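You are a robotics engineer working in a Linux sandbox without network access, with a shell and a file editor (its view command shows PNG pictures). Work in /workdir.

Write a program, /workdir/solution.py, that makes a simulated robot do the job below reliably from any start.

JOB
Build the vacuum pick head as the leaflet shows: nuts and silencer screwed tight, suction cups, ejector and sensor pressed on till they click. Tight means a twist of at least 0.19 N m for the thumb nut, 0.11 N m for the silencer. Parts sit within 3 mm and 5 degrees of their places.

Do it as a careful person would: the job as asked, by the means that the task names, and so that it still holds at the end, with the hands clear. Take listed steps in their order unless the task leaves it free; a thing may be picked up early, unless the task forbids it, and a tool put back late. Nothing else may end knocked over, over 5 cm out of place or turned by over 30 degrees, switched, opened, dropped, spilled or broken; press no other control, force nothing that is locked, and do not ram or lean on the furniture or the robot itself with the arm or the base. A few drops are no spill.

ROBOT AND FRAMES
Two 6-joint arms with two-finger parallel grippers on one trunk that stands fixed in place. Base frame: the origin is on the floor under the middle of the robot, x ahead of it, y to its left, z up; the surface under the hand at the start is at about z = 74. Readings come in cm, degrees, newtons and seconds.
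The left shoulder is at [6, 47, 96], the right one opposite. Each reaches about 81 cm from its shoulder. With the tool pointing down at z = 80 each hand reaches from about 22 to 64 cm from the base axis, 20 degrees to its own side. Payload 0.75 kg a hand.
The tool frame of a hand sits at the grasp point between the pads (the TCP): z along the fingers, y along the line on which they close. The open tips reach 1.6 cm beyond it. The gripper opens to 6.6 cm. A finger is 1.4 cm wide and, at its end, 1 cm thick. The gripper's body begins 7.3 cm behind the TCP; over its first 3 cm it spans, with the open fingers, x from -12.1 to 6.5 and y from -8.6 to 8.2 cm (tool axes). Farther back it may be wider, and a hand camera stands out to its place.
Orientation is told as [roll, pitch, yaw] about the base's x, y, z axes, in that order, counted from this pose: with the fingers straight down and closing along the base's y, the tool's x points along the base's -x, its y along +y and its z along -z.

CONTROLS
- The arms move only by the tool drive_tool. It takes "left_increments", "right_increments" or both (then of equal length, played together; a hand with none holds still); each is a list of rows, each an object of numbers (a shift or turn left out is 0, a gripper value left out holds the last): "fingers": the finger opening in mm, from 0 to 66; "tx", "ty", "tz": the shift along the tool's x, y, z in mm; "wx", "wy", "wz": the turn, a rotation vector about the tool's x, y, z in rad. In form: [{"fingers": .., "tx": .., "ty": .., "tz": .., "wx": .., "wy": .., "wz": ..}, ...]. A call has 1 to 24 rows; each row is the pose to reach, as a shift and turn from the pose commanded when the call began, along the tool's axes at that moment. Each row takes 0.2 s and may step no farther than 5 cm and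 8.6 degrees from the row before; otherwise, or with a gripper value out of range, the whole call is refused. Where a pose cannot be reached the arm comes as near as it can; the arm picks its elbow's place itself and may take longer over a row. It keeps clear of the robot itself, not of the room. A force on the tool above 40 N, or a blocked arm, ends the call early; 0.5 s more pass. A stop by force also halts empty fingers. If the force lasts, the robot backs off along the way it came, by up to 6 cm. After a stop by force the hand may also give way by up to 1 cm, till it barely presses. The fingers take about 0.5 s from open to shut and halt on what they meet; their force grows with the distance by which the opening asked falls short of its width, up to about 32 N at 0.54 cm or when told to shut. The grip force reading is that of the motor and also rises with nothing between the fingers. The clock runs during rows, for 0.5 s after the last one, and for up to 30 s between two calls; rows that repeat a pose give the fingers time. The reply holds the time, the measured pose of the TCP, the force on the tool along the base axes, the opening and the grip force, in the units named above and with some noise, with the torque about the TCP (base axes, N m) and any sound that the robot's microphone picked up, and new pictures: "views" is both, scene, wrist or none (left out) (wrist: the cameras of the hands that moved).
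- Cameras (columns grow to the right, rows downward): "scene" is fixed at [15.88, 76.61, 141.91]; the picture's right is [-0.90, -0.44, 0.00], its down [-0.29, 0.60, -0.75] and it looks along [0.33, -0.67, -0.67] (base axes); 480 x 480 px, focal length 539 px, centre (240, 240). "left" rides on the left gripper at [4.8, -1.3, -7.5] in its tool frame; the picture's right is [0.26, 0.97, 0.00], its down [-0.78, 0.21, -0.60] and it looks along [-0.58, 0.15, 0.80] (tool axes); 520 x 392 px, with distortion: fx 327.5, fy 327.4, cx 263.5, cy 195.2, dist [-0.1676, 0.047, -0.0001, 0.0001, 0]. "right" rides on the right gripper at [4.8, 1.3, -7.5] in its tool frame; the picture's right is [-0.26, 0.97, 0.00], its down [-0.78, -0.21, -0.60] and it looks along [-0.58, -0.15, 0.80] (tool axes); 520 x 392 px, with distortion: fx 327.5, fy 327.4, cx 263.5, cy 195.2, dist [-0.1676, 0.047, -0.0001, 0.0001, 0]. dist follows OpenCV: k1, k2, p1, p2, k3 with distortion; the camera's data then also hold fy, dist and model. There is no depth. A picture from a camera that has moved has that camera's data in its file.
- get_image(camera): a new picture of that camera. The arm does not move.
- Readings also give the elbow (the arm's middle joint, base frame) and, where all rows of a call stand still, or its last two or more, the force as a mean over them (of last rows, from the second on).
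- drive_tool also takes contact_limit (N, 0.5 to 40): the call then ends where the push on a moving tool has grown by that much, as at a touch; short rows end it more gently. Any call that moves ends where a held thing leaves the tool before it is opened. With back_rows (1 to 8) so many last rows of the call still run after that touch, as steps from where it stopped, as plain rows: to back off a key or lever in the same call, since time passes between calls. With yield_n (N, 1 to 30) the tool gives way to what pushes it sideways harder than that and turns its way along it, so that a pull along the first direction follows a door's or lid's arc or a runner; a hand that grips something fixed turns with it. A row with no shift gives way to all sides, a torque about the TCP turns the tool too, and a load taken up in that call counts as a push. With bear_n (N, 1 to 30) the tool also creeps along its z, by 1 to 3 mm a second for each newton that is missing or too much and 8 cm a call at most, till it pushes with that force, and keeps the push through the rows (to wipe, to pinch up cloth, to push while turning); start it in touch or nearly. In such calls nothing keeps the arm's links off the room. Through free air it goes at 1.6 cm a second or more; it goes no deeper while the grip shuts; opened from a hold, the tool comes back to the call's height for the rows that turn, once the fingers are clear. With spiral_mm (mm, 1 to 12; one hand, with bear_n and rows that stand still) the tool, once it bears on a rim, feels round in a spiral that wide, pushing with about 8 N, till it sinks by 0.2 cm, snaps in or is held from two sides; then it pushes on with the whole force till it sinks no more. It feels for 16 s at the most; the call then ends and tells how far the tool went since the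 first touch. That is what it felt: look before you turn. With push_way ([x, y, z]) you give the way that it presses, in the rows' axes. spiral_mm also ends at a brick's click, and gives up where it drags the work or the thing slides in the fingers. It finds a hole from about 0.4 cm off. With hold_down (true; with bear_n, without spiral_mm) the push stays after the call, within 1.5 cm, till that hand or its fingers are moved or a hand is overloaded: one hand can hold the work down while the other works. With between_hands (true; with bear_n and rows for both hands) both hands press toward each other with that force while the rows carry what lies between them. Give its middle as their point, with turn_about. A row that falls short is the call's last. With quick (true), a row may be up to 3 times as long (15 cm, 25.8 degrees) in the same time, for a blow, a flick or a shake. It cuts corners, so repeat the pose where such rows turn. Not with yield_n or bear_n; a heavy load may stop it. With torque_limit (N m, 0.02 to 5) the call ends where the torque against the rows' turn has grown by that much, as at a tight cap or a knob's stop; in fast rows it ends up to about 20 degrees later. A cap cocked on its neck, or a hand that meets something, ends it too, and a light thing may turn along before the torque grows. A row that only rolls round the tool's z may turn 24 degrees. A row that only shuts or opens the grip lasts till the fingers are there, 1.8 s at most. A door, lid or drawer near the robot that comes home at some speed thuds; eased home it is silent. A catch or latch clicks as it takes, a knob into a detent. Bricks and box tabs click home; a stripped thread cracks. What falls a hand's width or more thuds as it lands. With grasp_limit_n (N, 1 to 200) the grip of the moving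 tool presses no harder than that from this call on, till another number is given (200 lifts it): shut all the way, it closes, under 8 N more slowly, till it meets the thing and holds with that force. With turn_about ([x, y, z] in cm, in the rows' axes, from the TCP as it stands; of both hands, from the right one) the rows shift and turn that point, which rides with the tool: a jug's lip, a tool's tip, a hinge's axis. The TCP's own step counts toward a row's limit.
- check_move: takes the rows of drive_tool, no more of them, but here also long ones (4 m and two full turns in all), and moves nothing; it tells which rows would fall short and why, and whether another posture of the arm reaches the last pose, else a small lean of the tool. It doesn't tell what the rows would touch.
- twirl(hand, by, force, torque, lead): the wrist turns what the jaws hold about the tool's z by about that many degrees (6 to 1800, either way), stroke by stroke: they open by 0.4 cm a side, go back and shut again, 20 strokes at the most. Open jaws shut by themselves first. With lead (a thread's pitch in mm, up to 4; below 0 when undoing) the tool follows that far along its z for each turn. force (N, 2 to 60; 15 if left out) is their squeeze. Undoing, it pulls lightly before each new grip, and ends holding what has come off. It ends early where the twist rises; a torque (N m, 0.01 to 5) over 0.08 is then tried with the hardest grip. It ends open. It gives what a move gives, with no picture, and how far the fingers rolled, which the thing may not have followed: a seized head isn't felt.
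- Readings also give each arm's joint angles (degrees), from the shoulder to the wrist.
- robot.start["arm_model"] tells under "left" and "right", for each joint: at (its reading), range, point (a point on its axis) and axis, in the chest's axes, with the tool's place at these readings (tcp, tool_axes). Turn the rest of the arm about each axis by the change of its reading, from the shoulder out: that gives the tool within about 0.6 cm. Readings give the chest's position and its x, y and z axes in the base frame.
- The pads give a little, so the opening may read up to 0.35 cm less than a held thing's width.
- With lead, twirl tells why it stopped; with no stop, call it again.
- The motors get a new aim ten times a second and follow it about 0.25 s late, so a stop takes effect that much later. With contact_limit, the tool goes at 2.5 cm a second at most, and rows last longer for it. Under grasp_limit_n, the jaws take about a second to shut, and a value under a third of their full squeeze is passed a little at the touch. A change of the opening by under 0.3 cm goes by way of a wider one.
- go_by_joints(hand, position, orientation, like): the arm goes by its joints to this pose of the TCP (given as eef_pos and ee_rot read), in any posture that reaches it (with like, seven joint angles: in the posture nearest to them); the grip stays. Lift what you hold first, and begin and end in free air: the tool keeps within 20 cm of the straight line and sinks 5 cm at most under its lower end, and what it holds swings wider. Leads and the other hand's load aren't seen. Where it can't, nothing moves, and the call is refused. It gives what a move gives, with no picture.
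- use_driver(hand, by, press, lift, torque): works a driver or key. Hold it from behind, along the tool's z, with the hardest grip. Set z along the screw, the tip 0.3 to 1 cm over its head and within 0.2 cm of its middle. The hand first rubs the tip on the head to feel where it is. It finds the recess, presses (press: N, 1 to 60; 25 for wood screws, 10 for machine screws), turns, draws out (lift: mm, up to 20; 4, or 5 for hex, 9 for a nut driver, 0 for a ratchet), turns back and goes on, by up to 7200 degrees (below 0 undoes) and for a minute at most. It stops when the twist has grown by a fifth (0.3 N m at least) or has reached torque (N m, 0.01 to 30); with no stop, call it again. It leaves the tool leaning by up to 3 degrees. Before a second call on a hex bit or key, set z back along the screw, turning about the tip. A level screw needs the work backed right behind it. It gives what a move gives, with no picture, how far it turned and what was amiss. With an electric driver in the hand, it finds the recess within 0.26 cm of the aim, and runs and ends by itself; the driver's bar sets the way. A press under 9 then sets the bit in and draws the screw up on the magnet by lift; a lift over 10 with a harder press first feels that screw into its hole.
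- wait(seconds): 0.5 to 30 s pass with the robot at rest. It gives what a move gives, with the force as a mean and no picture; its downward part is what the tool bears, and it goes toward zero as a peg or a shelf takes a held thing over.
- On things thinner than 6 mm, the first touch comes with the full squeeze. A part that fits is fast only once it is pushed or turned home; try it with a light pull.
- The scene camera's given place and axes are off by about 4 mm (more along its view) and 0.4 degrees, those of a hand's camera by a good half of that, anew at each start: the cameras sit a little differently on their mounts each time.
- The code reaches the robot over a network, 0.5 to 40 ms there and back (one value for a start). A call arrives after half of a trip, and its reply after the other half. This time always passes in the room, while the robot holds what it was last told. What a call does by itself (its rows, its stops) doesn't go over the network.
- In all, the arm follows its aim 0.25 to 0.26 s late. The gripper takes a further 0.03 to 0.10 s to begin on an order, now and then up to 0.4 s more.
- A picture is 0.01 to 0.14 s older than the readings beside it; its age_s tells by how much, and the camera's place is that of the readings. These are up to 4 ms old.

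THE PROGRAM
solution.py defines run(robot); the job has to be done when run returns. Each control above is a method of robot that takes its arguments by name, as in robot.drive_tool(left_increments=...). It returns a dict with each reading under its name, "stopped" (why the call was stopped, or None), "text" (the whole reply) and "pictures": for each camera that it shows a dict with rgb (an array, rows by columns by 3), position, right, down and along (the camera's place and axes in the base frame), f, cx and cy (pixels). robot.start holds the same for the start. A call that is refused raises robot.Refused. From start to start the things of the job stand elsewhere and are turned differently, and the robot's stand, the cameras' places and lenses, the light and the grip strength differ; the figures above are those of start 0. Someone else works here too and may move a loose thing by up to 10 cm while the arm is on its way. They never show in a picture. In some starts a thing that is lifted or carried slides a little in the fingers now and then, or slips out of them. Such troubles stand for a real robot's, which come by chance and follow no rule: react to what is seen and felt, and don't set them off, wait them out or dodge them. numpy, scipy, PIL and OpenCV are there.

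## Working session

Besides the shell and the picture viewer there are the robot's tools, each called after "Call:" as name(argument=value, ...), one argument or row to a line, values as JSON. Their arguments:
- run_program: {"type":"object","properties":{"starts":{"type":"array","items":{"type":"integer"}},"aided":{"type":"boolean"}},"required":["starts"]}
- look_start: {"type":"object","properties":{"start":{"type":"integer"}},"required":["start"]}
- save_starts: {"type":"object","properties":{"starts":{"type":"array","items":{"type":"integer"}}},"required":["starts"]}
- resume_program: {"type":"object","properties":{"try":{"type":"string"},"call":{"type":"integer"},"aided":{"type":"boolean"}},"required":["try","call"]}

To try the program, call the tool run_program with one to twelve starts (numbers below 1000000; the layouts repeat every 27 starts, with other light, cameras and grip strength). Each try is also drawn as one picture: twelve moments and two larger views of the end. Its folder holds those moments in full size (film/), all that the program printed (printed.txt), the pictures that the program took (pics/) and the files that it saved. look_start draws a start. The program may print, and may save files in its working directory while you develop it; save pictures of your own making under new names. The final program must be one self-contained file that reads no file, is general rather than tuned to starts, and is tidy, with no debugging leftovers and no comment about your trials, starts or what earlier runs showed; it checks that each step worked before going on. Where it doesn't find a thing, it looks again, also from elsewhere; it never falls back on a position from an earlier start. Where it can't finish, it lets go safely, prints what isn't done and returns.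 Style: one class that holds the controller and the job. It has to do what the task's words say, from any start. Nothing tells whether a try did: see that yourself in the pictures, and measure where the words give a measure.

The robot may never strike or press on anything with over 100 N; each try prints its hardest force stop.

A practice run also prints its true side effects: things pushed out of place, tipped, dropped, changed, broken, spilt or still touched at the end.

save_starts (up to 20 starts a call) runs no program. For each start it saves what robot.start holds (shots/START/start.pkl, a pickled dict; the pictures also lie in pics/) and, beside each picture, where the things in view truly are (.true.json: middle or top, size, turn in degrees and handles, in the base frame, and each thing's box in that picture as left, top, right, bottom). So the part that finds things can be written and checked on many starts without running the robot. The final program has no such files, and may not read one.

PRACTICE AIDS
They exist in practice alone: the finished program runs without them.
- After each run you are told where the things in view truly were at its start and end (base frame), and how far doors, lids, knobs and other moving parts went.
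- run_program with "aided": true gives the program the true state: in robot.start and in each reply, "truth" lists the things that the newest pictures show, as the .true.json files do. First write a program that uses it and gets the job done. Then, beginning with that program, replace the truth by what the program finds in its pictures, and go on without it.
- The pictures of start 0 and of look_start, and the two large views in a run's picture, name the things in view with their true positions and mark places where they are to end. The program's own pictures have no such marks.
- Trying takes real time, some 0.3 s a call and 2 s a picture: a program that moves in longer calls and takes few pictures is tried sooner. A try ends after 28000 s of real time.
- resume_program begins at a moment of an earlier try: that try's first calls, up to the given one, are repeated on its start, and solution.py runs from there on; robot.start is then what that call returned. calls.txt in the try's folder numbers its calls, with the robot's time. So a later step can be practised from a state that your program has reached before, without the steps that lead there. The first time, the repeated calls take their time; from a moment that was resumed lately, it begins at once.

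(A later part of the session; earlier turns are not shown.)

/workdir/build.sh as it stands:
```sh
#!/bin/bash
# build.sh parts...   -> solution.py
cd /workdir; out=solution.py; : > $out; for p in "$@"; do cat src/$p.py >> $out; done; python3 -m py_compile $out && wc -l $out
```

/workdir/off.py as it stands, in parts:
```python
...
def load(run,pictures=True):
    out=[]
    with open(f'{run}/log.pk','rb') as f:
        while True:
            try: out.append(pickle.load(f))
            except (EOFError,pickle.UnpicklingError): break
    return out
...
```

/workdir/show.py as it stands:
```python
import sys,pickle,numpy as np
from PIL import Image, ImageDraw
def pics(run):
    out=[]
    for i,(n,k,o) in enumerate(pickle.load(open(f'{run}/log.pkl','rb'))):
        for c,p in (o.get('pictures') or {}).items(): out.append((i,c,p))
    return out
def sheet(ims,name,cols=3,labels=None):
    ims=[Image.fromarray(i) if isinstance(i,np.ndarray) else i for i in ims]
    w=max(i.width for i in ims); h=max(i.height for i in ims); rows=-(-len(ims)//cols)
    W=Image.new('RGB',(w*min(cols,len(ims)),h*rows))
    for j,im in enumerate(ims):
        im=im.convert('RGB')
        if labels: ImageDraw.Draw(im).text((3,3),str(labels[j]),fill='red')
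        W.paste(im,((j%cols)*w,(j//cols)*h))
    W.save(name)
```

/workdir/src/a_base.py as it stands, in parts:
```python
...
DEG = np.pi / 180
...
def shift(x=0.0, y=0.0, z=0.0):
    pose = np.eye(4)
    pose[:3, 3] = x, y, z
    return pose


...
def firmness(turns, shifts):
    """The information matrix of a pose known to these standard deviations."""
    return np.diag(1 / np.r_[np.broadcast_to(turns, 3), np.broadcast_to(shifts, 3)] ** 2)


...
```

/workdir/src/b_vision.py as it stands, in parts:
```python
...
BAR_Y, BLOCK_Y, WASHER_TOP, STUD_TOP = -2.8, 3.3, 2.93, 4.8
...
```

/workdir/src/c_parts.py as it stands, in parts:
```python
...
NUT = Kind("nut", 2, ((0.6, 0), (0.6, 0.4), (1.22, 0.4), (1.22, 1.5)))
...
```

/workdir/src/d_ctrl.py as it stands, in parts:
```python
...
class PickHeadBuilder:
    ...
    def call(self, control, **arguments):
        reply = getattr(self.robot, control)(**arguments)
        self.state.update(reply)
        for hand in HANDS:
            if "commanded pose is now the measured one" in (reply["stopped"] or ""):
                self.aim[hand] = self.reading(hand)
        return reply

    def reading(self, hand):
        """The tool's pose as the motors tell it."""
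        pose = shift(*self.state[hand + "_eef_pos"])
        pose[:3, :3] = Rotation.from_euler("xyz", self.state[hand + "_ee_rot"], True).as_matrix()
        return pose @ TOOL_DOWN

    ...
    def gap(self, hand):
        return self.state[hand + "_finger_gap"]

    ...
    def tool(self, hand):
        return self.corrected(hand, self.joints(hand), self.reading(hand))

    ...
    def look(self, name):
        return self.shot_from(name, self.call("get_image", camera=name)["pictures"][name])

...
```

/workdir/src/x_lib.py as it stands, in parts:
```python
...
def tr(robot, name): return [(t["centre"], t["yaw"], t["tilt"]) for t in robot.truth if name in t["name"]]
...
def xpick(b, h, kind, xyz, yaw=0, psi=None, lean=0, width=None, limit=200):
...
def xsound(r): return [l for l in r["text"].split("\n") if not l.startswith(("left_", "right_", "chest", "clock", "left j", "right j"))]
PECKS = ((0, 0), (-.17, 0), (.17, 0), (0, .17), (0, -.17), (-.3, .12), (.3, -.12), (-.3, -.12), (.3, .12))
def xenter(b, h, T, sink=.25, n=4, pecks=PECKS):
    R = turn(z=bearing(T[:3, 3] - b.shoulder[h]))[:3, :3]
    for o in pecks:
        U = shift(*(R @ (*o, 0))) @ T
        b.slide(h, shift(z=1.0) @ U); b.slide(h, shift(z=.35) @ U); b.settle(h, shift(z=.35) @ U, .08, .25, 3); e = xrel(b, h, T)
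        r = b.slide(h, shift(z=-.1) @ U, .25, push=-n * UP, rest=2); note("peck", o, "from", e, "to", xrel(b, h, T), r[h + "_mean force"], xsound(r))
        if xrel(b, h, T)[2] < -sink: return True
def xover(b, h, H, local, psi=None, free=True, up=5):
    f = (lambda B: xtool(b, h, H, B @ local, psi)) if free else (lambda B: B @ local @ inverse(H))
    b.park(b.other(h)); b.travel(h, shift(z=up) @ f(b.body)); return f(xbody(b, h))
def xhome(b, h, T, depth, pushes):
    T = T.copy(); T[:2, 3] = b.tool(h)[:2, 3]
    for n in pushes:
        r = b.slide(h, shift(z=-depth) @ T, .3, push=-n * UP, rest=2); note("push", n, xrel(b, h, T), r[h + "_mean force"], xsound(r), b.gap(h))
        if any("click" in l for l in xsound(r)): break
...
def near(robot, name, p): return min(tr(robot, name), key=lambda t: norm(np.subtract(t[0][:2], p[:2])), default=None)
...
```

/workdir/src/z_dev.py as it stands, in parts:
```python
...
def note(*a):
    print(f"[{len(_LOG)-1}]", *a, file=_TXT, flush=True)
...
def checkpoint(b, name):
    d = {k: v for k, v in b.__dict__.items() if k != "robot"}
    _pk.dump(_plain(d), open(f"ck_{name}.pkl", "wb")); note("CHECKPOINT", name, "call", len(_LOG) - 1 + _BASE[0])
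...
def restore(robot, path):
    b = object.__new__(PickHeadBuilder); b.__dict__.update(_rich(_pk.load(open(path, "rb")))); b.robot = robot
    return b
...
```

```bash
cd /workdir && cat src/x_lib.py src/x_job.py src/x_cal.py src/z_dev.py off.py; cat runs/015_start0/calls.txt | tail -5
```

```text
    def init_job(self): pass
    def way_is_clear(self, hand, tools): return tools[1:-1, 2, 3].min(initial=99) > 84 or (np.ptp(tools[:, :2, 3], axis=0).max() < 2)

def pose_at(p, psi, lean=0): return shift(*p) @ turn(z=psi) @ turn(y=-lean) @ TOOL_DOWN
def tr(robot, name): return [(t["centre"], t["yaw"], t["tilt"]) for t in robot.truth if name in t["name"]]
def st(b, h, tag, r=None):
    note(tag, b.tool(h)[:3, 3], "F", b.state[h + "_contact_force"], "T", b.state[h + "_ft_torque"], "gap", b.gap(h), b.state[h + "_finger_force"])
    if r: note("     ", [l for l in r["text"].split("\n") if not l.startswith(("left_", "right_", "chest", "clock", "left j", "right j"))])
GRIP = {"stem": 3.6, "cup": 2.1, "nut": 2.05, "silencer": 3.6, "ejector": 3.2, "sensor": 3.2, "strip": 1.8}
def xfit(b, h, kind, P, prior, reaches=(12, 8, 5, 3, 2, 2), s=None):
    s = s or b.look(h); f = fit_model(s, lambda e: part_edges(kind, e), inverse(s.camera) @ P, prior, reaches)
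    W = s.camera @ f.pose; v = vector_of(inverse(P) @ W); note("  fit", kind.name, "d", v[:3] / DEG, v[3:], f.count, round(f.share, 2)); return W, s
STAND = firmness((.3*DEG, .3*DEG, 10*DEG), (1, 1, .1))
def xpick(b, h, kind, xyz, yaw=0, psi=None, lean=0, width=None, limit=200):
    P = flat_pose(xyz[0] + .4, xyz[1], yaw * DEG, xyz[2]); width = width or 2 * kind.radius
    psi = bearing(P[:3, 3] - b.shoulder[h]) if psi is None else psi
    G = lambda: pose_at(carry(P, (0, 0, GRIP[kind.name])), psi, lean)
    b.park(b.other(h)); b.travel(h, G() @ shift(z=-5), fingers=width + 2)
    P, _ = xfit(b, h, kind, P, STAND)
    r = b.slide(h, G(), contact_limit=10); b.settle(h, G(), .1, .2); st(b, h, "at")
    P, _ = xfit(b, h, kind, P, STAND, (5, 3, 2, 2)); H = inverse(b.tool(h)) @ P
    r = b.drive(h, [b.aim[h]] * 3, fingers=0, grasp_limit_n=limit); st(b, h, "shut")
    H[1, 3] = 0; b.look(h); b.slide(h, shift(z=4) @ b.tool(h)); b.look(h)
    note("  held", H[:3, 3], H[:3, 2], "gap", b.gap(h)); return H
def xbody(b, h, s=None):
    s = s or b.look(h); f = fit_model(s, body_edges, inverse(s.camera) @ b.body, firmness((.2*DEG, .2*DEG, 2*DEG), (.5, .5, .15)), (10, 6, 4, 2, 2))
    W = s.camera @ f.pose; v = vector_of(inverse(b.body) @ W); note("  body d", v[:3] / DEG, v[3:], f.count, round(f.share, 2)); return W
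def xtool(b, h, H, seat, psi=None):
    """tool pose that puts the held part on the seat (free spin)"""
    psi = bearing(seat[:3, 3] - b.shoulder[h]) if psi is None else psi
    T = seat @ inverse(H); d = psi - bearing(-T[:3, 0]); return seat @ turn(z=d) @ inverse(H)
def xaim(b, h):
    r = b.robot.check_move(**{h + "_increments": [{"tx": 0}]}); note("check", r["text"])
def xrel(b, h, T):
    """tool place relative to T: radial, tangential, z"""
    return turn(z=-bearing(T[:3, 3] - b.shoulder[h]))[:3, :3] @ (b.tool(h)[:3, 3] - T[:3, 3])
def xprobe(b, h, T, offs, depth):
    R = turn(z=bearing(T[:3, 3] - b.shoulder[h]))[:3, :3]
    for o in offs:
        U = shift(*(R @ (*o, 0))) @ T
        b.slide(h, shift(z=1.2) @ U); b.slide(h, shift(z=.35) @ U); b.settle(h, shift(z=.35) @ U, .07, .25, 3); e = xrel(b, h, T)
        r = b.slide(h, shift(z=-depth) @ U, .25, push=np.zeros(3), rest=2); note("probe", o, "from", e, "to", xrel(b, h, T), r[h + "_mean force"], xsound(r))
def xsound(r): return [l for l in r["text"].split("\n") if not l.startswith(("left_", "right_", "chest", "clock", "left j", "right j"))]
PECKS = ((0, 0), (-.17, 0), (.17, 0), (0, .17), (0, -.17), (-.3, .12), (.3, -.12), (-.3, -.12), (.3, .12))
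def xenter(b, h, T, sink=.25, n=4, pecks=PECKS):
    R = turn(z=bearing(T[:3, 3] - b.shoulder[h]))[:3, :3]
    for o in pecks:
        U = shift(*(R @ (*o, 0))) @ T
        b.slide(h, shift(z=1.0) @ U); b.slide(h, shift(z=.35) @ U); b.settle(h, shift(z=.35) @ U, .08, .25, 3); e = xrel(b, h, T)
        r = b.slide(h, shift(z=-.1) @ U, .25, push=-n * UP, rest=2); note("peck", o, "from", e, "to", xrel(b, h, T), r[h + "_mean force"], xsound(r))
        if xrel(b, h, T)[2] < -sink: return True
def xover(b, h, H, local, psi=None, free=True, up=5):
    f = (lambda B: xtool(b, h, H, B @ local, psi)) if free else (lambda B: B @ local @ inverse(H))
    b.park(b.other(h)); b.travel(h, shift(z=up) @ f(b.body)); return f(xbody(b, h))
def xhome(b, h, T, depth, pushes):
    T = T.copy(); T[:2, 3] = b.tool(h)[:2, 3]
    for n in pushes:
        r = b.slide(h, shift(z=-depth) @ T, .3, push=-n * UP, rest=2); note("push", n, xrel(b, h, T), r[h + "_mean force"], xsound(r), b.gap(h))
        if any("click" in l for l in xsound(r)): break
def xleave(b, h, extra=1.6):
    b.slide(h, b.tool(h), push=0 * UP) ; c = arm_joints(b.shoulder[h], b.aim[h]); q = b.joints_for(h, b.tool(h))
    c = q + (joint_lead(q, True) + joint_lead(q, False)) / 2 * (0, .5, 1, 1, 1, 1)
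    b.drive(h, b.rows_along(h, [arm_joints(b.shoulder[h], b.aim[h]), c], 1, 0))
    r = b.drive(h, [b.aim[h]] * 2, fingers=b.gap(h) + extra); st(b, h, "open")
    b.slide(h, b.tool(h) @ shift(z=-5)); b.look(h)
def near(robot, name, p): return min(tr(robot, name), key=lambda t: norm(np.subtract(t[0][:2], p[:2])), default=None)
def xheld(H, kind):
    H = H.copy(); return H
def run(robot):
    b = restore(robot, "/workdir/runs/009_start0/ck_cal.pkl"); h = "left"
    for xy, x, lean in (((36.3, 45.8), 7.5, 0), ((26.5, 30.7), 2.5, 0), ((56.9, 16.7), -2.5, 10), ((29, -.1), -7.5, 20)):
        H = xpick(b, h, STEM, (*xy, 74), lean=lean * DEG)
        T = xover(b, h, H, shift(x, BAR_Y, 2.6)); xenter(b, h, T); xhome(b, h, T, 1.2, (5,)); xleave(b, h); note(near(robot, "stem", T[:3, 3]))
    checkpoint(b, "stems"); h = "right"
    H = xpick(b, h, STRIP, (52.6, -34.7, 75.2), 81, 81 * DEG, 14 * DEG)
    T = xover(b, h, H, shift(0, BAR_Y, 6.6), free=False, up=3); b.slide(h, shift(z=.4) @ T); b.settle(h, shift(z=.4) @ T); b.look(h)
    for d in (.6, 1.2, 1.8, 2.4, 3.0, 3.67):
        r = b.slide(h, shift(z=-d) @ T, .3, push=0 * UP, rest=2); note("down", d, xrel(b, h, T), r[h + "_mean force"], xsound(r))
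        if xrel(b, h, T)[2] > -d + .6: break
    b.look(h); note(tr(robot, "strip")); xhome(b, h, T, 3.67, (4,)); xleave(b, h); note(tr(robot, "strip"), tr(robot, "body"))
    checkpoint(b, "strip")

    def init_job(self): pass
    def way_is_clear(self, hand, tools): return tools[:, 2, 3].min() > 84

def run(robot):
    b = PickHeadBuilder(robot)
    shots = [b.shot_from(n, p) for n, p in robot.start["pictures"].items()]
    for h in HANDS: b.park(h)
    shots.append(b.look("scene"))
    b.body = b.find_body(shots); note("body", b.body[:2, 3], bearing(b.body[:3, 0]) / DEG, b.grey)
    ok = b.calibrate(); views, ff, mis, cov = b.dbg; del b.dbg
    note("ok", ok, "body", b.body[:2, 3], bearing(b.body[:3, 0]) / DEG, [(t["centre"], t["yaw"]) for t in robot.start["truth"] if "body" in t["name"]])
    note("mis", mis, [f.count for s, f, w in views])
    sd = np.sqrt(np.diag(cov))
    for i, h in enumerate(HANDS):
        v = vector_of(inverse(b.stated_mount[h]) @ b.mount[h]); note(h, len(ff[h]), b.offsets[h] / DEG, v[:3] / DEG, v[3:])
    for h in HANDS: b.park(h)
    checkpoint(b, "cal")
    T = robot.start["truth"]; done = set()
    for t in sorted(T, key=lambda t: t["centre"][0]):
        if t["name"] in done or t["size"][0] > 5: continue
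        c = np.array(t["centre"]); h = "left" if c[1] > 0 else "right"; az = bearing(c - b.shoulder[h]); r = norm((c - b.shoulder[h])[:2])
        if r < 30 or r > 66: continue
        done.add(t["name"]); b.park(b.other(h))
        for dr, z, tilt in ((-6, 81.5, 30), (-3.5, 81.5, 10), (4, 84, -8)):
            p = b.tool_at(h, (az, r + dr, z, 0, -tilt * DEG, 0))
            if not b.reaches(h, p): continue
            b.travel(h, p, fingers=6.6); n0 = len(_LOG); e0 = p[:3, 3] - b.tool(h)[:3, 3]; ok = b.settle(h, p); note("settle", h, e0, ok, len(_LOG) - n0, p[:3, 3] - b.tool(h)[:3, 3])
            b.look(h); note("PIC", t["name"], c)


# ============================================================================ development only
import pickle as _pk, time as _time, os as _os, traceback as _tb
cv2.setNumThreads(1)
_LOG = []
_TXT = open("notes.txt", "w")
np.set_printoptions(linewidth=200, suppress=True, precision=2)
def note(*a):
    print(f"[{len(_LOG)-1}]", *a, file=_TXT, flush=True)
class _Recorder:
    def __init__(s, robot):
        s._r = robot; s.start = robot.start; s.Refused = robot.Refused; s.keep("start", {}, robot.start); s.truth = robot.start.get("truth")
    def keep(s, n, k, o):
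        o = dict(o); 
        if o.get("truth") is not None: s.truth = o["truth"]
        if o.get("pictures"):
            o["pictures"] = {c: {**p, "rgb": cv2.imencode(".png", p["rgb"], [cv2.IMWRITE_PNG_COMPRESSION, 1])[1]} for c, p in o["pictures"].items()}
        _LOG.append(None)
        with open("log.pk", "ab") as f: _pk.dump((n, k, o), f)
    def __getattr__(s, n):
        def f(**k):
            o = getattr(s._r, n)(**k); s.keep(n, k, o)
            if o.get("stopped"): note("STOP", n, o["stopped"][:150])
            return o
        return f
def dump(name, x): _pk.dump(x, open(name + ".pkl", "wb"))
def checkpoint(b, name):
    d = {k: v for k, v in b.__dict__.items() if k != "robot"}
    _pk.dump(_plain(d), open(f"ck_{name}.pkl", "wb")); note("CHECKPOINT", name, "call", len(_LOG) - 1 + _BASE[0])
def _plain(x):
    if hasattr(x, "__dataclass_fields__"): return {"__cls": type(x).__name__, **{k: _plain(v) for k, v in x.__dict__.items()}}
    if type(x) is dict: return {k: _plain(v) for k, v in x.items()}
    if type(x) in (list, tuple): return type(x)(_plain(v) for v in x)
    return x
def _rich(x):
    if type(x) is dict:
        d = {k: _rich(v) for k, v in x.items() if k != "__cls"}
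        if "__cls" in x:
            o = object.__new__(globals()[x["__cls"]]); o.__dict__.update(d); return o
        return d
    if type(x) in (list, tuple): return type(x)(_rich(v) for v in x)
    return x
_BASE = [0]
def restore(robot, path):
    b = object.__new__(PickHeadBuilder); b.__dict__.update(_rich(_pk.load(open(path, "rb")))); b.robot = robot
    return b
_run = run
def run(robot):
    t = _time.time(); c = _time.process_time()
    try: _run(_Recorder(robot))
    except Exception:
        note(_tb.format_exc()); print(_tb.format_exc()[-500:])
    note("real %.0f s, cpu %.0f s" % (_time.time() - t, _time.process_time() - c))
"""offline helpers: replay of logged runs"""
import os; os.environ['OMP_NUM_THREADS']='1'; os.environ['OPENBLAS_NUM_THREADS']='1'
import pickle, glob, sys, time, json
import numpy as np, cv2
from PIL import Image, ImageDraw
from show import sheet
np.set_printoptions(linewidth=200,suppress=True,precision=2)
def source(*parts): return ''.join(open(f'/workdir/src/{p}.py').read() for p in parts)
def load(run,pictures=True):
    out=[]
    with open(f'{run}/log.pk','rb') as f:
        while True:
            try: out.append(pickle.load(f))
            except (EOFError,pickle.UnpicklingError): break
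    return out
def dec(p): return {**p,'rgb':cv2.imdecode(p['rgb'],1)} if p['rgb'].ndim<3 else p
class Fake:
    class Refused(Exception): pass
    def __init__(s,start): s.start={**start,'pictures':{c:dec(p) for c,p in start['pictures'].items()}}
def view(shot,k=1,g=125): return cv2.resize(np.clip(shot.rgb*g,0,255).astype(np.uint8),None,fx=k,fy=k,interpolation=cv2.INTER_CUBIC)
def dots(im,uv,k=1,col=(255,0,0),r=0):
    for q in np.reshape(uv,(-1,2)):
        if np.all(np.abs(q)<3000): cv2.circle(im,tuple(np.round((q+.5)*k-.5).astype(int).tolist()),r,col,-1)
    return im
def replay(G,run,ck='cal'):
    """builder with the checkpoint's calibration, and the run's log"""
    L=load(run); B=G['PickHeadBuilder']; B.init_job=getattr(B,'init_job',lambda s:None)
    b=B(Fake(L[0][2])); d=pickle.load(open(f'{run}/ck_{ck}.pkl','rb'))
    for k in ('offsets','mount','body','grey'): setattr(b,k,d[k])
    return b,L
def shot_at(b,L,i):
    for n,k,o in L[:i+1]: b.state.update(o)
    c=L[i][1].get('camera') or list(L[i][2]['pictures'])[0]
    return b.shot_from(c,dec(L[i][2]['pictures'][c]))
def grid(ims,cols,path='/workdir/tmp/a.png'):
    w=max(i.shape[1] for i in ims); h=max(i.shape[0] for i in ims); R=(len(ims)+cols-1)//cols
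    W=np.zeros((R*h,cols*w,3),np.uint8)
    for i,im in enumerate(ims): W[i//cols*h:i//cols*h+im.shape[0],i%cols*w:i%cols*w+im.shape[1]]=im
    Image.fromarray(W).save(path)
def crop(shot,uv,half,k,g=125):
    M=np.array([[k,0,k*(half-uv[0])+(k-1)/2],[0,k,k*(half-uv[1])+(k-1)/2]],float)
    im=cv2.warpAffine(np.clip(shot.rgb*g,0,255).astype(np.uint8),M,(int(2*half*k),)*2,flags=cv2.INTER_CUBIC)
    return im,(lambda p:np.asarray(p)@M[:,:2].T+M[:,2])
192 254.0 s drive_tool
193 254.9 s drive_tool
194 256.0 s drive_tool
195 257.8 s drive_tool
196 257.8 s get_image
```

View /workdir/start0/pics/000_scene.png

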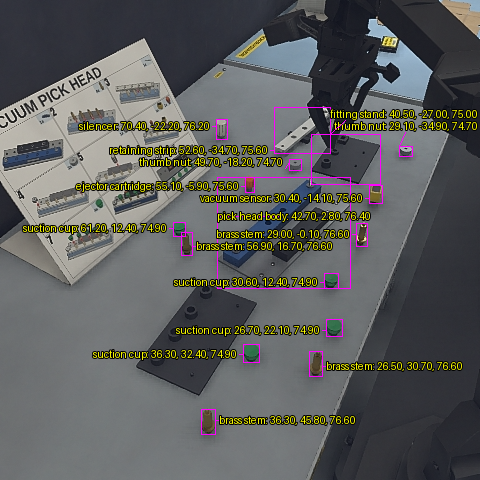

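```bash
cd /workdir && cat maps.py pics.py last.sh; ls runs shots | head -60; python3 -c "
import sys; sys.argv=['x']
import pickle,json,glob
from off import *
L=load('runs/015_start0')
print(L[50][2]['stopped'])
print(L[50][2]['text'])
T={}
for f in glob.glob('shots/0/pics/*.true.json'):
    d=json.load(open(f)); print(f, type(d))
    for t in (d if isinstance(d,list) else d.get('things')): print(t)
    break
"
```

```text
from off import *
def things(s):
    T={}
    for f in glob.glob(f'shots/{s}/**/*.true.json',recursive=True):
        d=json.load(open(f)); d=d if isinstance(d,list) else d.get('things',d)
        for t in d: T[(t['name'],tuple(t['centre']))]=t
    return list(T.values())
COL={'brass stem':(200,150,0),'suction cup':(0,170,0),'thumb nut':(90,90,90),'silencer':(255,0,255),'ejector cartridge':(255,90,0),'vacuum sensor':(230,200,0),'pick head body':(0,0,255),'retaining strip':(0,180,200)}
def draw(T,label,k=2.5):
    im=np.full((int(62*k),int(124*k),3),255,np.uint8); P=lambda x,y:(int((62-y)*k),int((80-x)*k))
    for y in (47,-47):
        for r in (58,): cv2.circle(im,P(6,y),int(r*k),(255,170,170),1)
    for t in T:
        c=t['centre']; col=COL.get(t['name'],(150,150,150)); sx,sy=t['size'][:2]
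        if max(sx,sy)>6:
            a=np.radians(t['yaw']); R=np.array([[np.cos(a),-np.sin(a)],[np.sin(a),np.cos(a)]])
            cv2.polylines(im,[np.array([P(*(c[:2]+R@(i*sx/2,j*sy/2))) for i,j in((1,1),(1,-1),(-1,-1),(-1,1))])],True,col,1)
            if 'body' in t['name']: cv2.line(im,P(*(c[:2]+R@(-14,-2.8))),P(*(c[:2]+R@(14,-2.8))),col,3)
        else: cv2.circle(im,P(*c[:2]),3,col,-1)
    cv2.putText(im,label,(2,12),0,.45,(0,0,0)); im[-1]=0; im[:,-1]=0
    return im
if __name__=='__main__': grid([draw(things(s),str(s)) for s in range(27)],4)
from off import *
L=load(sys.argv[1]); idx=[int(a) for a in sys.argv[2:]] or [i for i,(n,k,o) in enumerate(L) if o.get('pictures') and i]
ims=[]
for i in idx:
    im=dec(list(L[i][2]['pictures'].values())[0])['rgb'].copy()
    if len(idx)>4: im=cv2.resize(im,None,fx=.62,fy=.62,interpolation=cv2.INTER_AREA)
    cv2.putText(im,str(i),(3,14),0,.5,(255,255,0)); ims.append(im)
grid(ims,4 if len(idx)>4 else 2)
#!/bin/bash
# last.sh [start] [width]
cut -c1-${2:-260} $(ls -d /workdir/runs/*_start${1:-0} | tail -1)/notes.txt | tr -s ' ' | sed 's/-0\. /0 /g; s/ 0\. / 0 /g'
runs:
003_start0
004_start0
005_start1
005_start11
005_start6
006_start0
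006_start10
006_start4
007_start0
007_start2
008_start0
009_start0
009_start2
010_start0
011_start0
012_start0
013_start0
014_start0
015_start0

shots:
0
1
10
11
12
13
14
15
16
17
18
19
2
20
21
22
23
24
25
26
27
28
29
3
4
5
6
7
8
9
stopped in row 1 (left hand): the force on the tool changed by as much as was asked; the commanded pose now lies on the row's line, as far along as the tool got
clock: 162.6
left_eef_pos: [55.88, 17.46, 81.45]
left_ee_rot: [-0.7, -8.3, -28.3]
left_contact_force: [3.0, -1.4, -0.6]
left_ft_torque: [-0.04, -0.21, 0.03]
left_finger_gap: 3.85
left_finger_force: 0.1
left_joint angles: [30.5, 49.5, 0.0, 59.4, 0.4, 62.8, 1.9]
left_elbow: [29.16, 33.64, 110.65]
right_eef_pos: [29.25, -46.96, 99.98]
right_ee_rot: [1.8, 0.8, 2.0]
right_contact_force: [-0.3, -0.3, -0.9]
right_ft_torque: [0.02, -0.05, 0.0]
right_finger_gap: 6.6
right_finger_force: 0.1
right_joint angles: [-1.4, -22.2, 0.0, 123.9, 1.8, 79.2, -3.8]
right_elbow: [0.33, -46.97, 126.03]
left joints allow a turn about the tool's z of: [170.0, -170.0]
chest position: [0.01, -0.01, 96.0]
chest axes: [[1.0, 0.0, 0.0], [0.0, 1.0, 0.0], [0.0, 0.0, 1.0]]
stopped in row 1 (left hand): the force on the tool changed by as much as was asked; the commanded pose now lies on the row's line, as far along as the tool got
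shots/0/pics/000_scene.true.json <class 'dict'>
{'name': 'pick head body', 'centre': [42.7, 2.8, 76.4], 'size': [29.0, 11.3, 4.8], 'yaw': 79.0, 'tilt': 0, 'foot_top_z': [74.0, 78.8], 'box': [217, 177, 350, 288]}
{'name': 'brass stem', 'centre': [36.3, 45.8, 76.6], 'size': [1.9, 1.9, 5.2], 'yaw': 57.0, 'tilt': 0, 'foot_top_z': [74.0, 79.2], 'box': [201, 409, 215, 434]}
{'name': 'brass stem', 'centre': [26.5, 30.7, 76.6], 'size': [1.9, 1.9, 5.2], 'yaw': -69.0, 'tilt': 0, 'foot_top_z': [74.0, 79.2], 'box': [309, 351, 322, 376]}
{'name': 'brass stem', 'centre': [56.9, 16.7, 76.6], 'size': [1.9, 1.9, 5.2], 'yaw': -136.0, 'tilt': 0, 'foot_top_z': [74.0, 79.2], 'box': [181, 232, 192, 255]}
{'name': 'brass stem', 'centre': [29.0, -0.1, 76.6], 'size': [1.9, 1.9, 5.2], 'yaw': -88.0, 'tilt': 0, 'foot_top_z': [74.0, 79.2], 'box': [356, 223, 367, 246]}
{'name': 'retaining strip', 'centre': [52.6, -34.7, 75.6], 'size': [27.4, 2.8, 0.8], 'yaw': -99.0, 'tilt': 0, 'foot_top_z': [75.2, 76.0], 'box': [274, 107, 330, 153]}
{'name': 'thumb nut', 'centre': [49.7, -18.2, 74.7], 'size': [2.6, 2.4, 1.5], 'yaw': -1.0, 'tilt': 0, 'foot_top_z': [74.0, 75.5], 'box': [289, 159, 301, 170]}
{'name': 'thumb nut', 'centre': [29.1, -34.9, 74.7], 'size': [2.6, 2.4, 1.5], 'yaw': 150.0, 'tilt': 0, 'foot_top_z': [74.0, 75.5], 'box': [399, 146, 412, 156]}
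{'name': 'silencer', 'centre': [70.4, -22.2, 76.2], 'size': [2.5, 2.5, 4.5], 'yaw': -45.0, 'tilt': 0, 'foot_top_z': [74.0, 78.5], 'box': [216, 119, 227, 139]}
{'name': 'ejector cartridge', 'centre': [55.1, -5.9, 75.6], 'size': [1.9, 1.9, 3.2], 'yaw': -42.0, 'tilt': 0, 'foot_top_z': [74.0, 77.2], 'box': [245, 177, 254, 192]}
{'name': 'vacuum sensor', 'centre': [30.4, -14.1, 75.6], 'size': [2.8, 2.2, 3.3], 'yaw': 101.0, 'tilt': 0, 'foot_top_z': [74.0, 77.3], 'box': [369, 185, 382, 203]}
{'name': 'suction cup', 'centre': [61.2, 12.4, 74.9], 'size': [2.3, 2.3, 1.9], 'yaw': 105.0, 'tilt': 0, 'foot_top_z': [74.0, 75.9], 'box': [173, 222, 185, 236]}
{'name': 'suction cup', 'centre': [26.7, 22.1, 74.9], 'size': [2.3, 2.3, 1.9], 'yaw': 22.0, 'tilt': 0, 'foot_top_z': [74.0, 75.9], 'box': [326, 319, 342, 336]}
{'name': 'suction cup', 'centre': [30.6, 12.4, 74.9], 'size': [2.3, 2.3, 1.9], 'yaw': 92.0, 'tilt': 0, 'foot_top_z': [74.0, 75.9], 'box': [324, 273, 338, 288]}
{'name': 'suction cup', 'centre': [36.3, 32.4, 74.9], 'size': [2.3, 2.3, 1.9], 'yaw': 152.0, 'tilt': 0, 'foot_top_z': [74.0, 75.9], 'box': [243, 344, 259, 362]}
{'name': 'fitting stand', 'centre': [40.5, -27.0, 75.0], 'size': [17.0, 11.0, 2.1], 'yaw': -90.0, 'tilt': 0, 'foot_top_z': [74.0, 76.1], 'box': [311, 134, 380, 184]}
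```

```bash
cd /workdir && cat > src/x_job.py <<'EOF'
def xtwirl(b, h, **k):
    r = b.call("twirl", hand=h, **k); b.aim[h] = b.reading(h); note("twirl", k, b.tool(h)[:3, 3], b.state[h + "_joint angles"], r[h + "_ft_torque"], b.gap(h), xsound(r), [x for x in r if not x.startswith(("left", "right"))]); return r
def run(robot):
    b = restore(robot, "/workdir/runs/015_start0/ck_strip.pkl"); h = "right"
    H = xpick(b, h, NUT, (49.7, -18.2, 74))
    T = xover(b, h, H, shift(-12.4, BAR_Y, 4.8), up=4)
    xenter(b, h, T, sink=.13, n=3, pecks=PECKS[:3]); b.look(h); note(near(robot, "nut", T[:3, 3]), T[:3, 3], b.body[:3, 3])
    xhome(b, h, T, .3, (3,)); b.look(h); note(near(robot, "nut", T[:3, 3]))
    checkpoint(b, "nut")
    for i in range(5):
        r = xtwirl(b, h, by=360, force=15, torque=.22, lead=1.0); b.look(h); note(near(robot, "nut", T[:3, 3]), tr(robot, "body"))
EOF
./build.sh a_base b_vision c_parts d_ctrl x_lib x_job z_dev
```

```text
1046 solution.py
```

Call:
resume_program(
  try="runs/015_start0",
  call=196,
  aided=true,
)

```text
start 0: the program ran to its end; ended at 324 s after 39 calls; force stops 0; side effects: none; picture: runs/016_start0/film.png
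truly, at the start (base frame, cm): pick head body middle [42.7, 2.8, 76.4], turned 79.0 degrees; brass stem middle [36.3, 45.8, 76.6], turned 57.0 degrees; brass stem middle [26.5, 30.7, 76.6], turned -69.0 degrees; brass stem middle [56.9, 16.7, 76.6], turned -136.0 degrees; brass stem middle [29.0, -0.1, 76.6], turned -88.0 degrees; retaining strip middle [52.6, -34.7, 75.6], turned -99.0 degrees; thumb nut middle [49.7, -18.2, 74.7], turned -1.0 degrees; thumb nut middle [29.1, -34.9, 74.7], turned 150.0 degrees; silencer middle [70.4, -22.2, 76.2], turned -45.0 degrees; ejector cartridge middle [55.1, -5.9, 75.6], turned -42.0 degrees; vacuum sensor middle [30.4, -14.1, 75.6], turned 101.0 degrees; suction cup middle [61.2, 12.4, 74.9], turned 105.0 degrees; suction cup middle [26.7, 22.1, 74.9], turned 22.0 degrees; suction cup middle [30.6, 12.4, 74.9], turned 92.0 degrees; suction cup middle [36.3, 32.4, 74.9], turned 152.0 degrees; fitting stand middle [40.5, -27.0, 75.0], turned -90.0 degrees
truly, at the end (base frame, cm): pick head body middle [42.6, 2.8, 76.4], turned 79.0 degrees; brass stem middle [46.9, 9.6, 78.0], turned 17.0 degrees; retaining strip middle [45.3, 2.2, 77.3], turned -102.0 degrees; thumb nut middle [46.6, -10.1, 75.1], turned -75.0 degrees; thumb nut middle [29.1, -34.9, 74.7], turned 150.0 degrees; silencer middle [70.4, -22.2, 76.2], turned -45.0 degrees; vacuum sensor middle [30.4, -14.1, 75.6], turned 101.0 degrees; suction cup middle [26.7, 22.1, 74.9], turned 22.0 degrees; suction cup middle [30.6, 12.4, 74.9], turned 92.0 degrees; suction cup middle [36.3, 32.4, 74.9], turned 152.0 degrees; fitting stand middle [40.5, -27.0, 75.0], turned -90.0 degrees; stem stand middle [45.5, 32.0, 74.9], turned -90.0 degrees; pick head leaflet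 middle [77.9, 11.1, 87.3], turned -96.0 degrees
```

```bash
cd /workdir && ./last.sh 0 600
```

```text
[2] fit nut d [ 0.23 -0.29 -30.27] [-0.06 -0.03 0.12] 25 0.24
[5] at [ 50.04 -18.22 76.34] F [5.5, 2.6, -3.1] T [-0.15, 0.15, 0.05] gap 4.41 0.1
[6] fit nut d [ 0.16 -0.17 7. ] [-0.01 -0.03 0.05] 41 0.39
[7] shut [ 50.2 -18.08 76.37] F [0.5, 0.8, 0.5] T [0.08, -0.19, 0.01] gap 2.37 31.7
[10] held [0.07 0 2.18] [0 0 -1.] gap 2.37
[12] body d [-0.31 0.03 0.6 ] [ 0.14 0.11 -0.24] 95 0.69
[15] peck (0, 0) from [-0.03 0.02 0.36] to [ 0.02 -0.03 0.29] [-0.69, -0.47, 10.57] []
[21] peck (-0.17, 0) from [-0.18 -0.11 0.17] to [-0.18 -0.08 -0.11] [1.0, -1.28, 10.97] []
[26] peck (0.17, 0) from [0.24 0.04 0.39] to [0.22 0.02 0.3 ] [5.03, 5.85, 13.84] []
[27] ([43.2, -9.6, 79.5], 9.0, 3) [43.54 -9.62 80.76] [43.11 2.87 74. ]
[28] push 3 [-0.01 0.01 0.31] [-3.69, -3.48, 9.59] [] 2.37
[29] ([43.2, -9.6, 79.5], 9.0, 3)
[29] CHECKPOINT nut call 29
[30] STOP twirl the grip shut on nothing
[30] twirl {'by': 360, 'force': 15, 'torque': 0.22, 'lead': 1.0} [ 43.31 -10.19 80.74] [43.9, 45.2, 0.0, 68.9, 1.9, 68.6, 106.6] [-0.13, 0.16, 0.03] 0.03 ['fingers rolled: 150.0', 'strokes: 2', 'stopped: the grip shut on nothing'] ['stopped', 'text', 'clock', 'chest position', 'chest axes', 'fingers rolled', 'strokes', 'truth', 'pictures']
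[31] ([46.6, -10.1, 75.1], -75.0, 162) [([42.6, 2.8, 76.4], 79.0, 0)]
[32] STOP twirl the jaws are shut, and hold nothing
[32] twirl {'by': 360, 'force': 15, 'torque': 0.22, 'lead': 1.0} [ 43.31 -10.2 80.72] [43.9, 45.2, 0.0, 68.9, 1.9, 68.6, 106.6] [-0.11, 0.13, 0.02] 0.03 ['fingers rolled: 0.0', 'strokes: 0', 'stopped: the jaws are shut, and hold nothing'] ['stopped', 'text', 'clock', 'chest position', 'chest axes', 'fingers rolled', 'strokes', 'truth', 'pictures']
[33] ([46.6, -10.1, 75.1], -75.0, 162) [([42.6, 2.8, 76.4], 79.0, 0)]
[34] STOP twirl the jaws are shut, and hold nothing
[34] twirl {'by': 360, 'force': 15, 'torque': 0.22, 'lead': 1.0} [ 43.31 -10.2 80.71] [43.9, 45.2, 0.0, 69.0, 1.9, 68.5, 106.6] [-0.13, 0.1, -0.04] 0.03 ['fingers rolled: 0.0', 'strokes: 0', 'stopped: the jaws are shut, and hold nothing'] ['stopped', 'text', 'clock', 'chest position', 'chest axes', 'fingers rolled', 'strokes', 'truth', 'pictures']
[35] ([46.6, -10.1, 75.1], -75.0, 162) [([42.6, 2.8, 76.4], 79.0, 0)]
[36] STOP twirl the jaws are shut, and hold nothing
[36] twirl {'by': 360, 'force': 15, 'torque': 0.22, 'lead': 1.0} [ 43.31 -10.21 80.7 ] [43.9, 45.2, 0.0, 69.0, 1.9, 68.5, 106.6] [-0.1, 0.1, -0.01] 0.03 ['fingers rolled: 0.0', 'strokes: 0', 'stopped: the jaws are shut, and hold nothing'] ['stopped', 'text', 'clock', 'chest position', 'chest axes', 'fingers rolled', 'strokes', 'truth', 'pictures']
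[37] ([46.6, -10.1, 75.1], -75.0, 162) [([42.6, 2.8, 76.4], 79.0, 0)]
[38] STOP twirl the jaws are shut, and hold nothing
[38] twirl {'by': 360, 'force': 15, 'torque': 0.22, 'lead': 1.0} [ 43.31 -10.22 80.69] [43.9, 45.2, 0.0, 69.0, 1.9, 68.5, 106.6] [-0.07, 0.07, -0.02] 0.03 ['fingers rolled: 0.0', 'strokes: 0', 'stopped: the jaws are shut, and hold nothing'] ['stopped', 'text', 'clock', 'chest position', 'chest axes', 'fingers rolled', 'strokes', 'truth', 'pictures']
[39] ([46.6, -10.1, 75.1], -75.0, 162) [([42.6, 2.8, 76.4], 79.0, 0)]
[39] real 120 s, cpu 1 s
```

```bash
cd /workdir && python3 pics.py runs/016_start0 2 6 12 27
```

```text
(no output)
```

View /workdir/tmp/a.png

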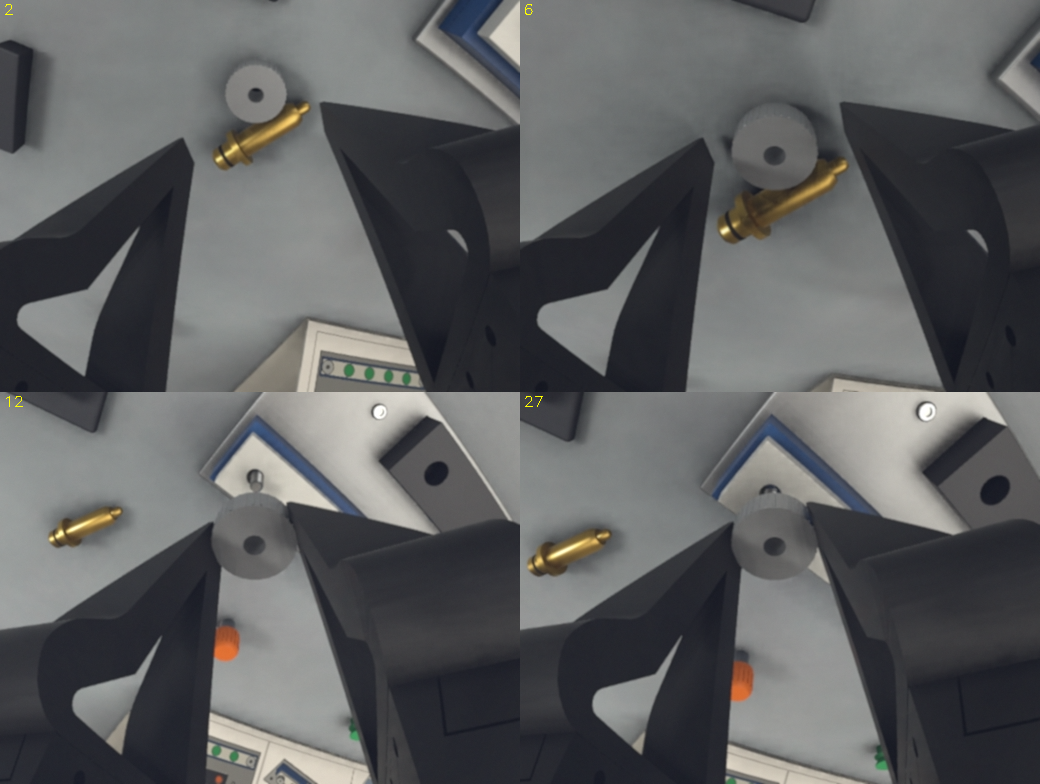

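```bash
cd /workdir && grep -n "\[(\|(\[" runs/015_start0/notes.txt | cut -c1-250; python3 - <<'EOF'
from off import *
for run in ('runs/015_start0','runs/016_start0'):
    L=load(run)
    for i,(n,k,o) in enumerate(L):
        if o.get('truth') and o.get('pictures') and (i>95 or '016' in run and i<14): print(run,i,[(t['centre'],t['tilt']) for t in o['truth'] if 'stem' in t['name'] and 'brass' in t['name']])
EOF
```

```text
12:[27] ([46.9, 9.7, 78.0], 17.0, 0)
22:[47] ([45.9, 4.7, 78.0], -77.0, 0)
33:[73] ([44.9, -0.2, 78.0], -156.0, 0)
46:[106] ([44.0, -5.1, 78.0], -79.0, 0)
60:[132] [([45.4, 2.2, 77.3], -101.0, 0), ([52.6, -34.7, 74.6], -99.0, 0)]
63:[138] [([45.4, 2.2, 77.3], -101.0, 0), ([52.6, -34.7, 74.6], -99.0, 0)] [([42.7, 2.8, 76.4], 79.0, 0)]
runs/015_start0 106 [([46.9, 9.7, 78.0], 0), ([45.9, 4.7, 78.0], 0), ([44.9, -0.1, 78.0], 0), ([44.0, -5.1, 78.0], 0)]
runs/015_start0 109 [([46.9, 9.7, 78.0], 0), ([45.9, 4.7, 78.0], 0), ([44.9, -0.1, 78.0], 0), ([44.0, -5.1, 78.0], 0)]
runs/015_start0 111 [([46.9, 9.7, 78.0], 0), ([45.9, 4.7, 78.0], 0), ([44.9, -0.1, 78.0], 0), ([44.0, -5.1, 78.0], 0)]
runs/015_start0 113 [([46.9, 9.7, 78.0], 0), ([45.9, 4.7, 78.0], 0), ([44.9, -0.1, 78.0], 0), ([44.0, -5.1, 78.0], 0)]
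runs/015_start0 115 [([46.9, 9.7, 78.0], 0), ([45.9, 4.7, 78.0], 0), ([44.9, -0.1, 78.0], 0), ([44.0, -5.1, 78.0], 0)]
runs/015_start0 117 [([46.9, 9.7, 78.0], 0), ([45.9, 4.7, 78.0], 0), ([44.9, -0.1, 78.0], 0), ([44.0, -5.1, 78.0], 0)]
runs/015_start0 125 [([46.9, 9.6, 78.0], 0), ([45.9, 4.7, 78.0], 0), ([45.0, -0.2, 78.0], 0), ([44.0, -5.1, 78.0], 0)]
runs/015_start0 132 [([46.9, 9.6, 78.0], 0), ([46.0, 4.7, 78.0], 0), ([45.0, -0.2, 78.0], 0), ([44.0, -5.1, 78.0], 0)]
runs/015_start0 138 [([46.9, 9.6, 78.0], 0), ([45.9, 4.7, 78.0], 0), ([45.0, -0.2, 78.0], 0), ([44.0, -5.1, 78.0], 0)]
runs/016_start0 0 [([46.9, 9.6, 78.0], 0), ([46.0, 4.7, 78.0], 0), ([45.0, -0.2, 78.0], 0), ([51.6, -17.4, 74.8], 97)]
runs/016_start0 2 [([46.9, 9.6, 78.0], 0), ([46.0, 4.7, 78.0], 0), ([45.0, -0.2, 78.0], 0), ([51.6, -17.4, 74.8], 97)]
runs/016_start0 6 [([46.9, 9.6, 78.0], 0), ([46.0, 4.7, 78.0], 0), ([45.0, -0.2, 78.0], 0), ([51.6, -17.4, 74.8], 97)]
runs/016_start0 8 [([46.9, 9.6, 78.0], 0), ([46.0, 4.7, 78.0], 0), ([45.0, -0.2, 78.0], 0), ([51.6, -17.4, 74.8], 97)]
runs/016_start0 10 [([46.9, 9.6, 78.0], 0), ([46.0, 4.7, 78.0], 0), ([45.0, -0.2, 78.0], 0), ([51.5, -17.5, 74.8], 97)]
runs/016_start0 12 [([46.9, 9.6, 78.0], 0), ([46.0, 4.7, 78.0], 0), ([45.0, -0.2, 78.0], 0), ([51.5, -17.5, 74.8], 97)]
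```

View /workdir/runs/016_start0/film.png

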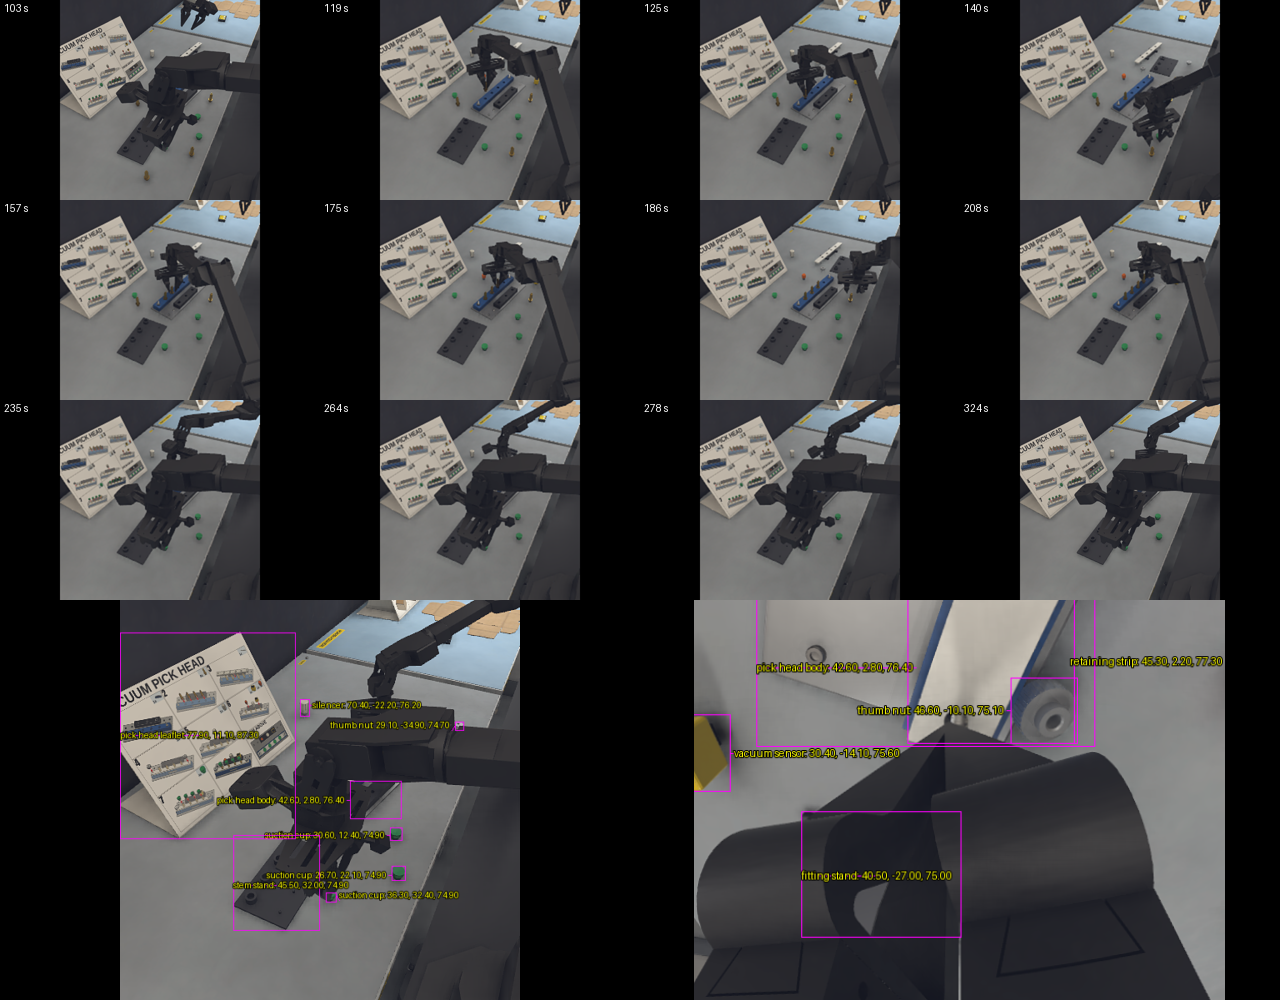

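```bash
cd /workdir && python3 - <<'EOF'
import re
s=open('src/x_lib.py').read()
s=s.replace("firmness((.2*DEG, .2*DEG, 2*DEG), (.5, .5, .15))","firmness((.1*DEG, .1*DEG, 2*DEG), (.5, .5, .01))")
s+='''
def xtwirl(b, h, **k):
    r = b.call("twirl", hand=h, **k); b.aim[h] = b.reading(h); note("twirl", k, b.tool(h)[:3, 3], b.state[h + "_joint angles"], r[h + "_ft_torque"], b.gap(h), xsound(r)); return r
'''
open('src/x_lib.py','w').write(s)
EOF
cat > src/x_job.py <<'EOF'
def run(robot):
    b = restore(robot, "/workdir/runs/015_start0/ck_strip.pkl"); h = "right"
    H = xpick(b, h, NUT, (29.1, -34.9, 74)); H[2, 3] = b.H0 = H[2, 3]
    T = xover(b, h, H, shift(-12.4, BAR_Y, 4.8), up=4)
    ok = xenter(b, h, T, sink=.2, n=3); b.look(h); note(ok, near(robot, "nut", T[:3, 3]), T[:3, 3], b.body[:3, 3])
    if not ok: return
    xhome(b, h, T, .5, (3, 6)); b.look(h); note(near(robot, "nut", T[:3, 3]))
    checkpoint(b, "nut")
    for i in range(6):
        r = xtwirl(b, h, by=270, force=15, torque=.22, lead=1.0); b.look(h); note(near(robot, "nut", T[:3, 3]), tr(robot, "body"))
        if b.gap(h) < 1: break
EOF
./build.sh a_base b_vision c_parts d_ctrl x_lib x_job z_dev
```

```text
1049 solution.py
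```

Call:
resume_program(
  try="runs/015_start0",
  call=196,
  aided=true,
)

```text
start 0: the program ran to its end; ended at 513 s after 31 calls; force stops 0; side effects: none; picture: runs/017_start0/film.png
truly, at the start (base frame, cm): pick head body middle [42.7, 2.8, 76.4], turned 79.0 degrees; brass stem middle [36.3, 45.8, 76.6], turned 57.0 degrees; brass stem middle [26.5, 30.7, 76.6], turned -69.0 degrees; brass stem middle [56.9, 16.7, 76.6], turned -136.0 degrees; brass stem middle [29.0, -0.1, 76.6], turned -88.0 degrees; retaining strip middle [52.6, -34.7, 75.6], turned -99.0 degrees; thumb nut middle [49.7, -18.2, 74.7], turned -1.0 degrees; thumb nut middle [29.1, -34.9, 74.7], turned 150.0 degrees; silencer middle [70.4, -22.2, 76.2], turned -45.0 degrees; ejector cartridge middle [55.1, -5.9, 75.6], turned -42.0 degrees; vacuum sensor middle [30.4, -14.1, 75.6], turned 101.0 degrees; suction cup middle [61.2, 12.4, 74.9], turned 105.0 degrees; suction cup middle [26.7, 22.1, 74.9], turned 22.0 degrees; suction cup middle [30.6, 12.4, 74.9], turned 92.0 degrees; suction cup middle [36.3, 32.4, 74.9], turned 152.0 degrees; fitting stand middle [40.5, -27.0, 75.0], turned -90.0 degrees
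truly, at the end (base frame, cm): pick head body middle [42.6, 2.9, 76.4], turned 79.0 degrees; brass stem middle [51.6, -17.4, 74.8], turned 1.0 degrees; retaining strip middle [45.4, 2.4, 77.3], turned -101.0 degrees; thumb nut middle [49.6, -18.3, 74.7], turned -1.0 degrees; thumb nut middle [43.0, -9.8, 78.6], turned -26.0 degrees; silencer middle [70.4, -22.2, 76.2], turned -45.0 degrees; ejector cartridge middle [55.1, -5.9, 75.6], turned -42.0 degrees; suction cup middle [26.7, 22.1, 74.9], turned 22.0 degrees; suction cup middle [30.6, 12.4, 74.9], turned 92.0 degrees; suction cup middle [36.3, 32.4, 74.9], turned 152.0 degrees; fitting stand middle [40.5, -27.0, 75.0], turned -90.0 degrees; strip rest middle [52.6, -34.7, 74.6], turned -99.0 degrees; stem stand middle [45.5, 32.0, 74.9], turned -90.0 degrees; pick head leaflet middle [77.9, 11.1, 87.3], turned -96.0 degrees
```

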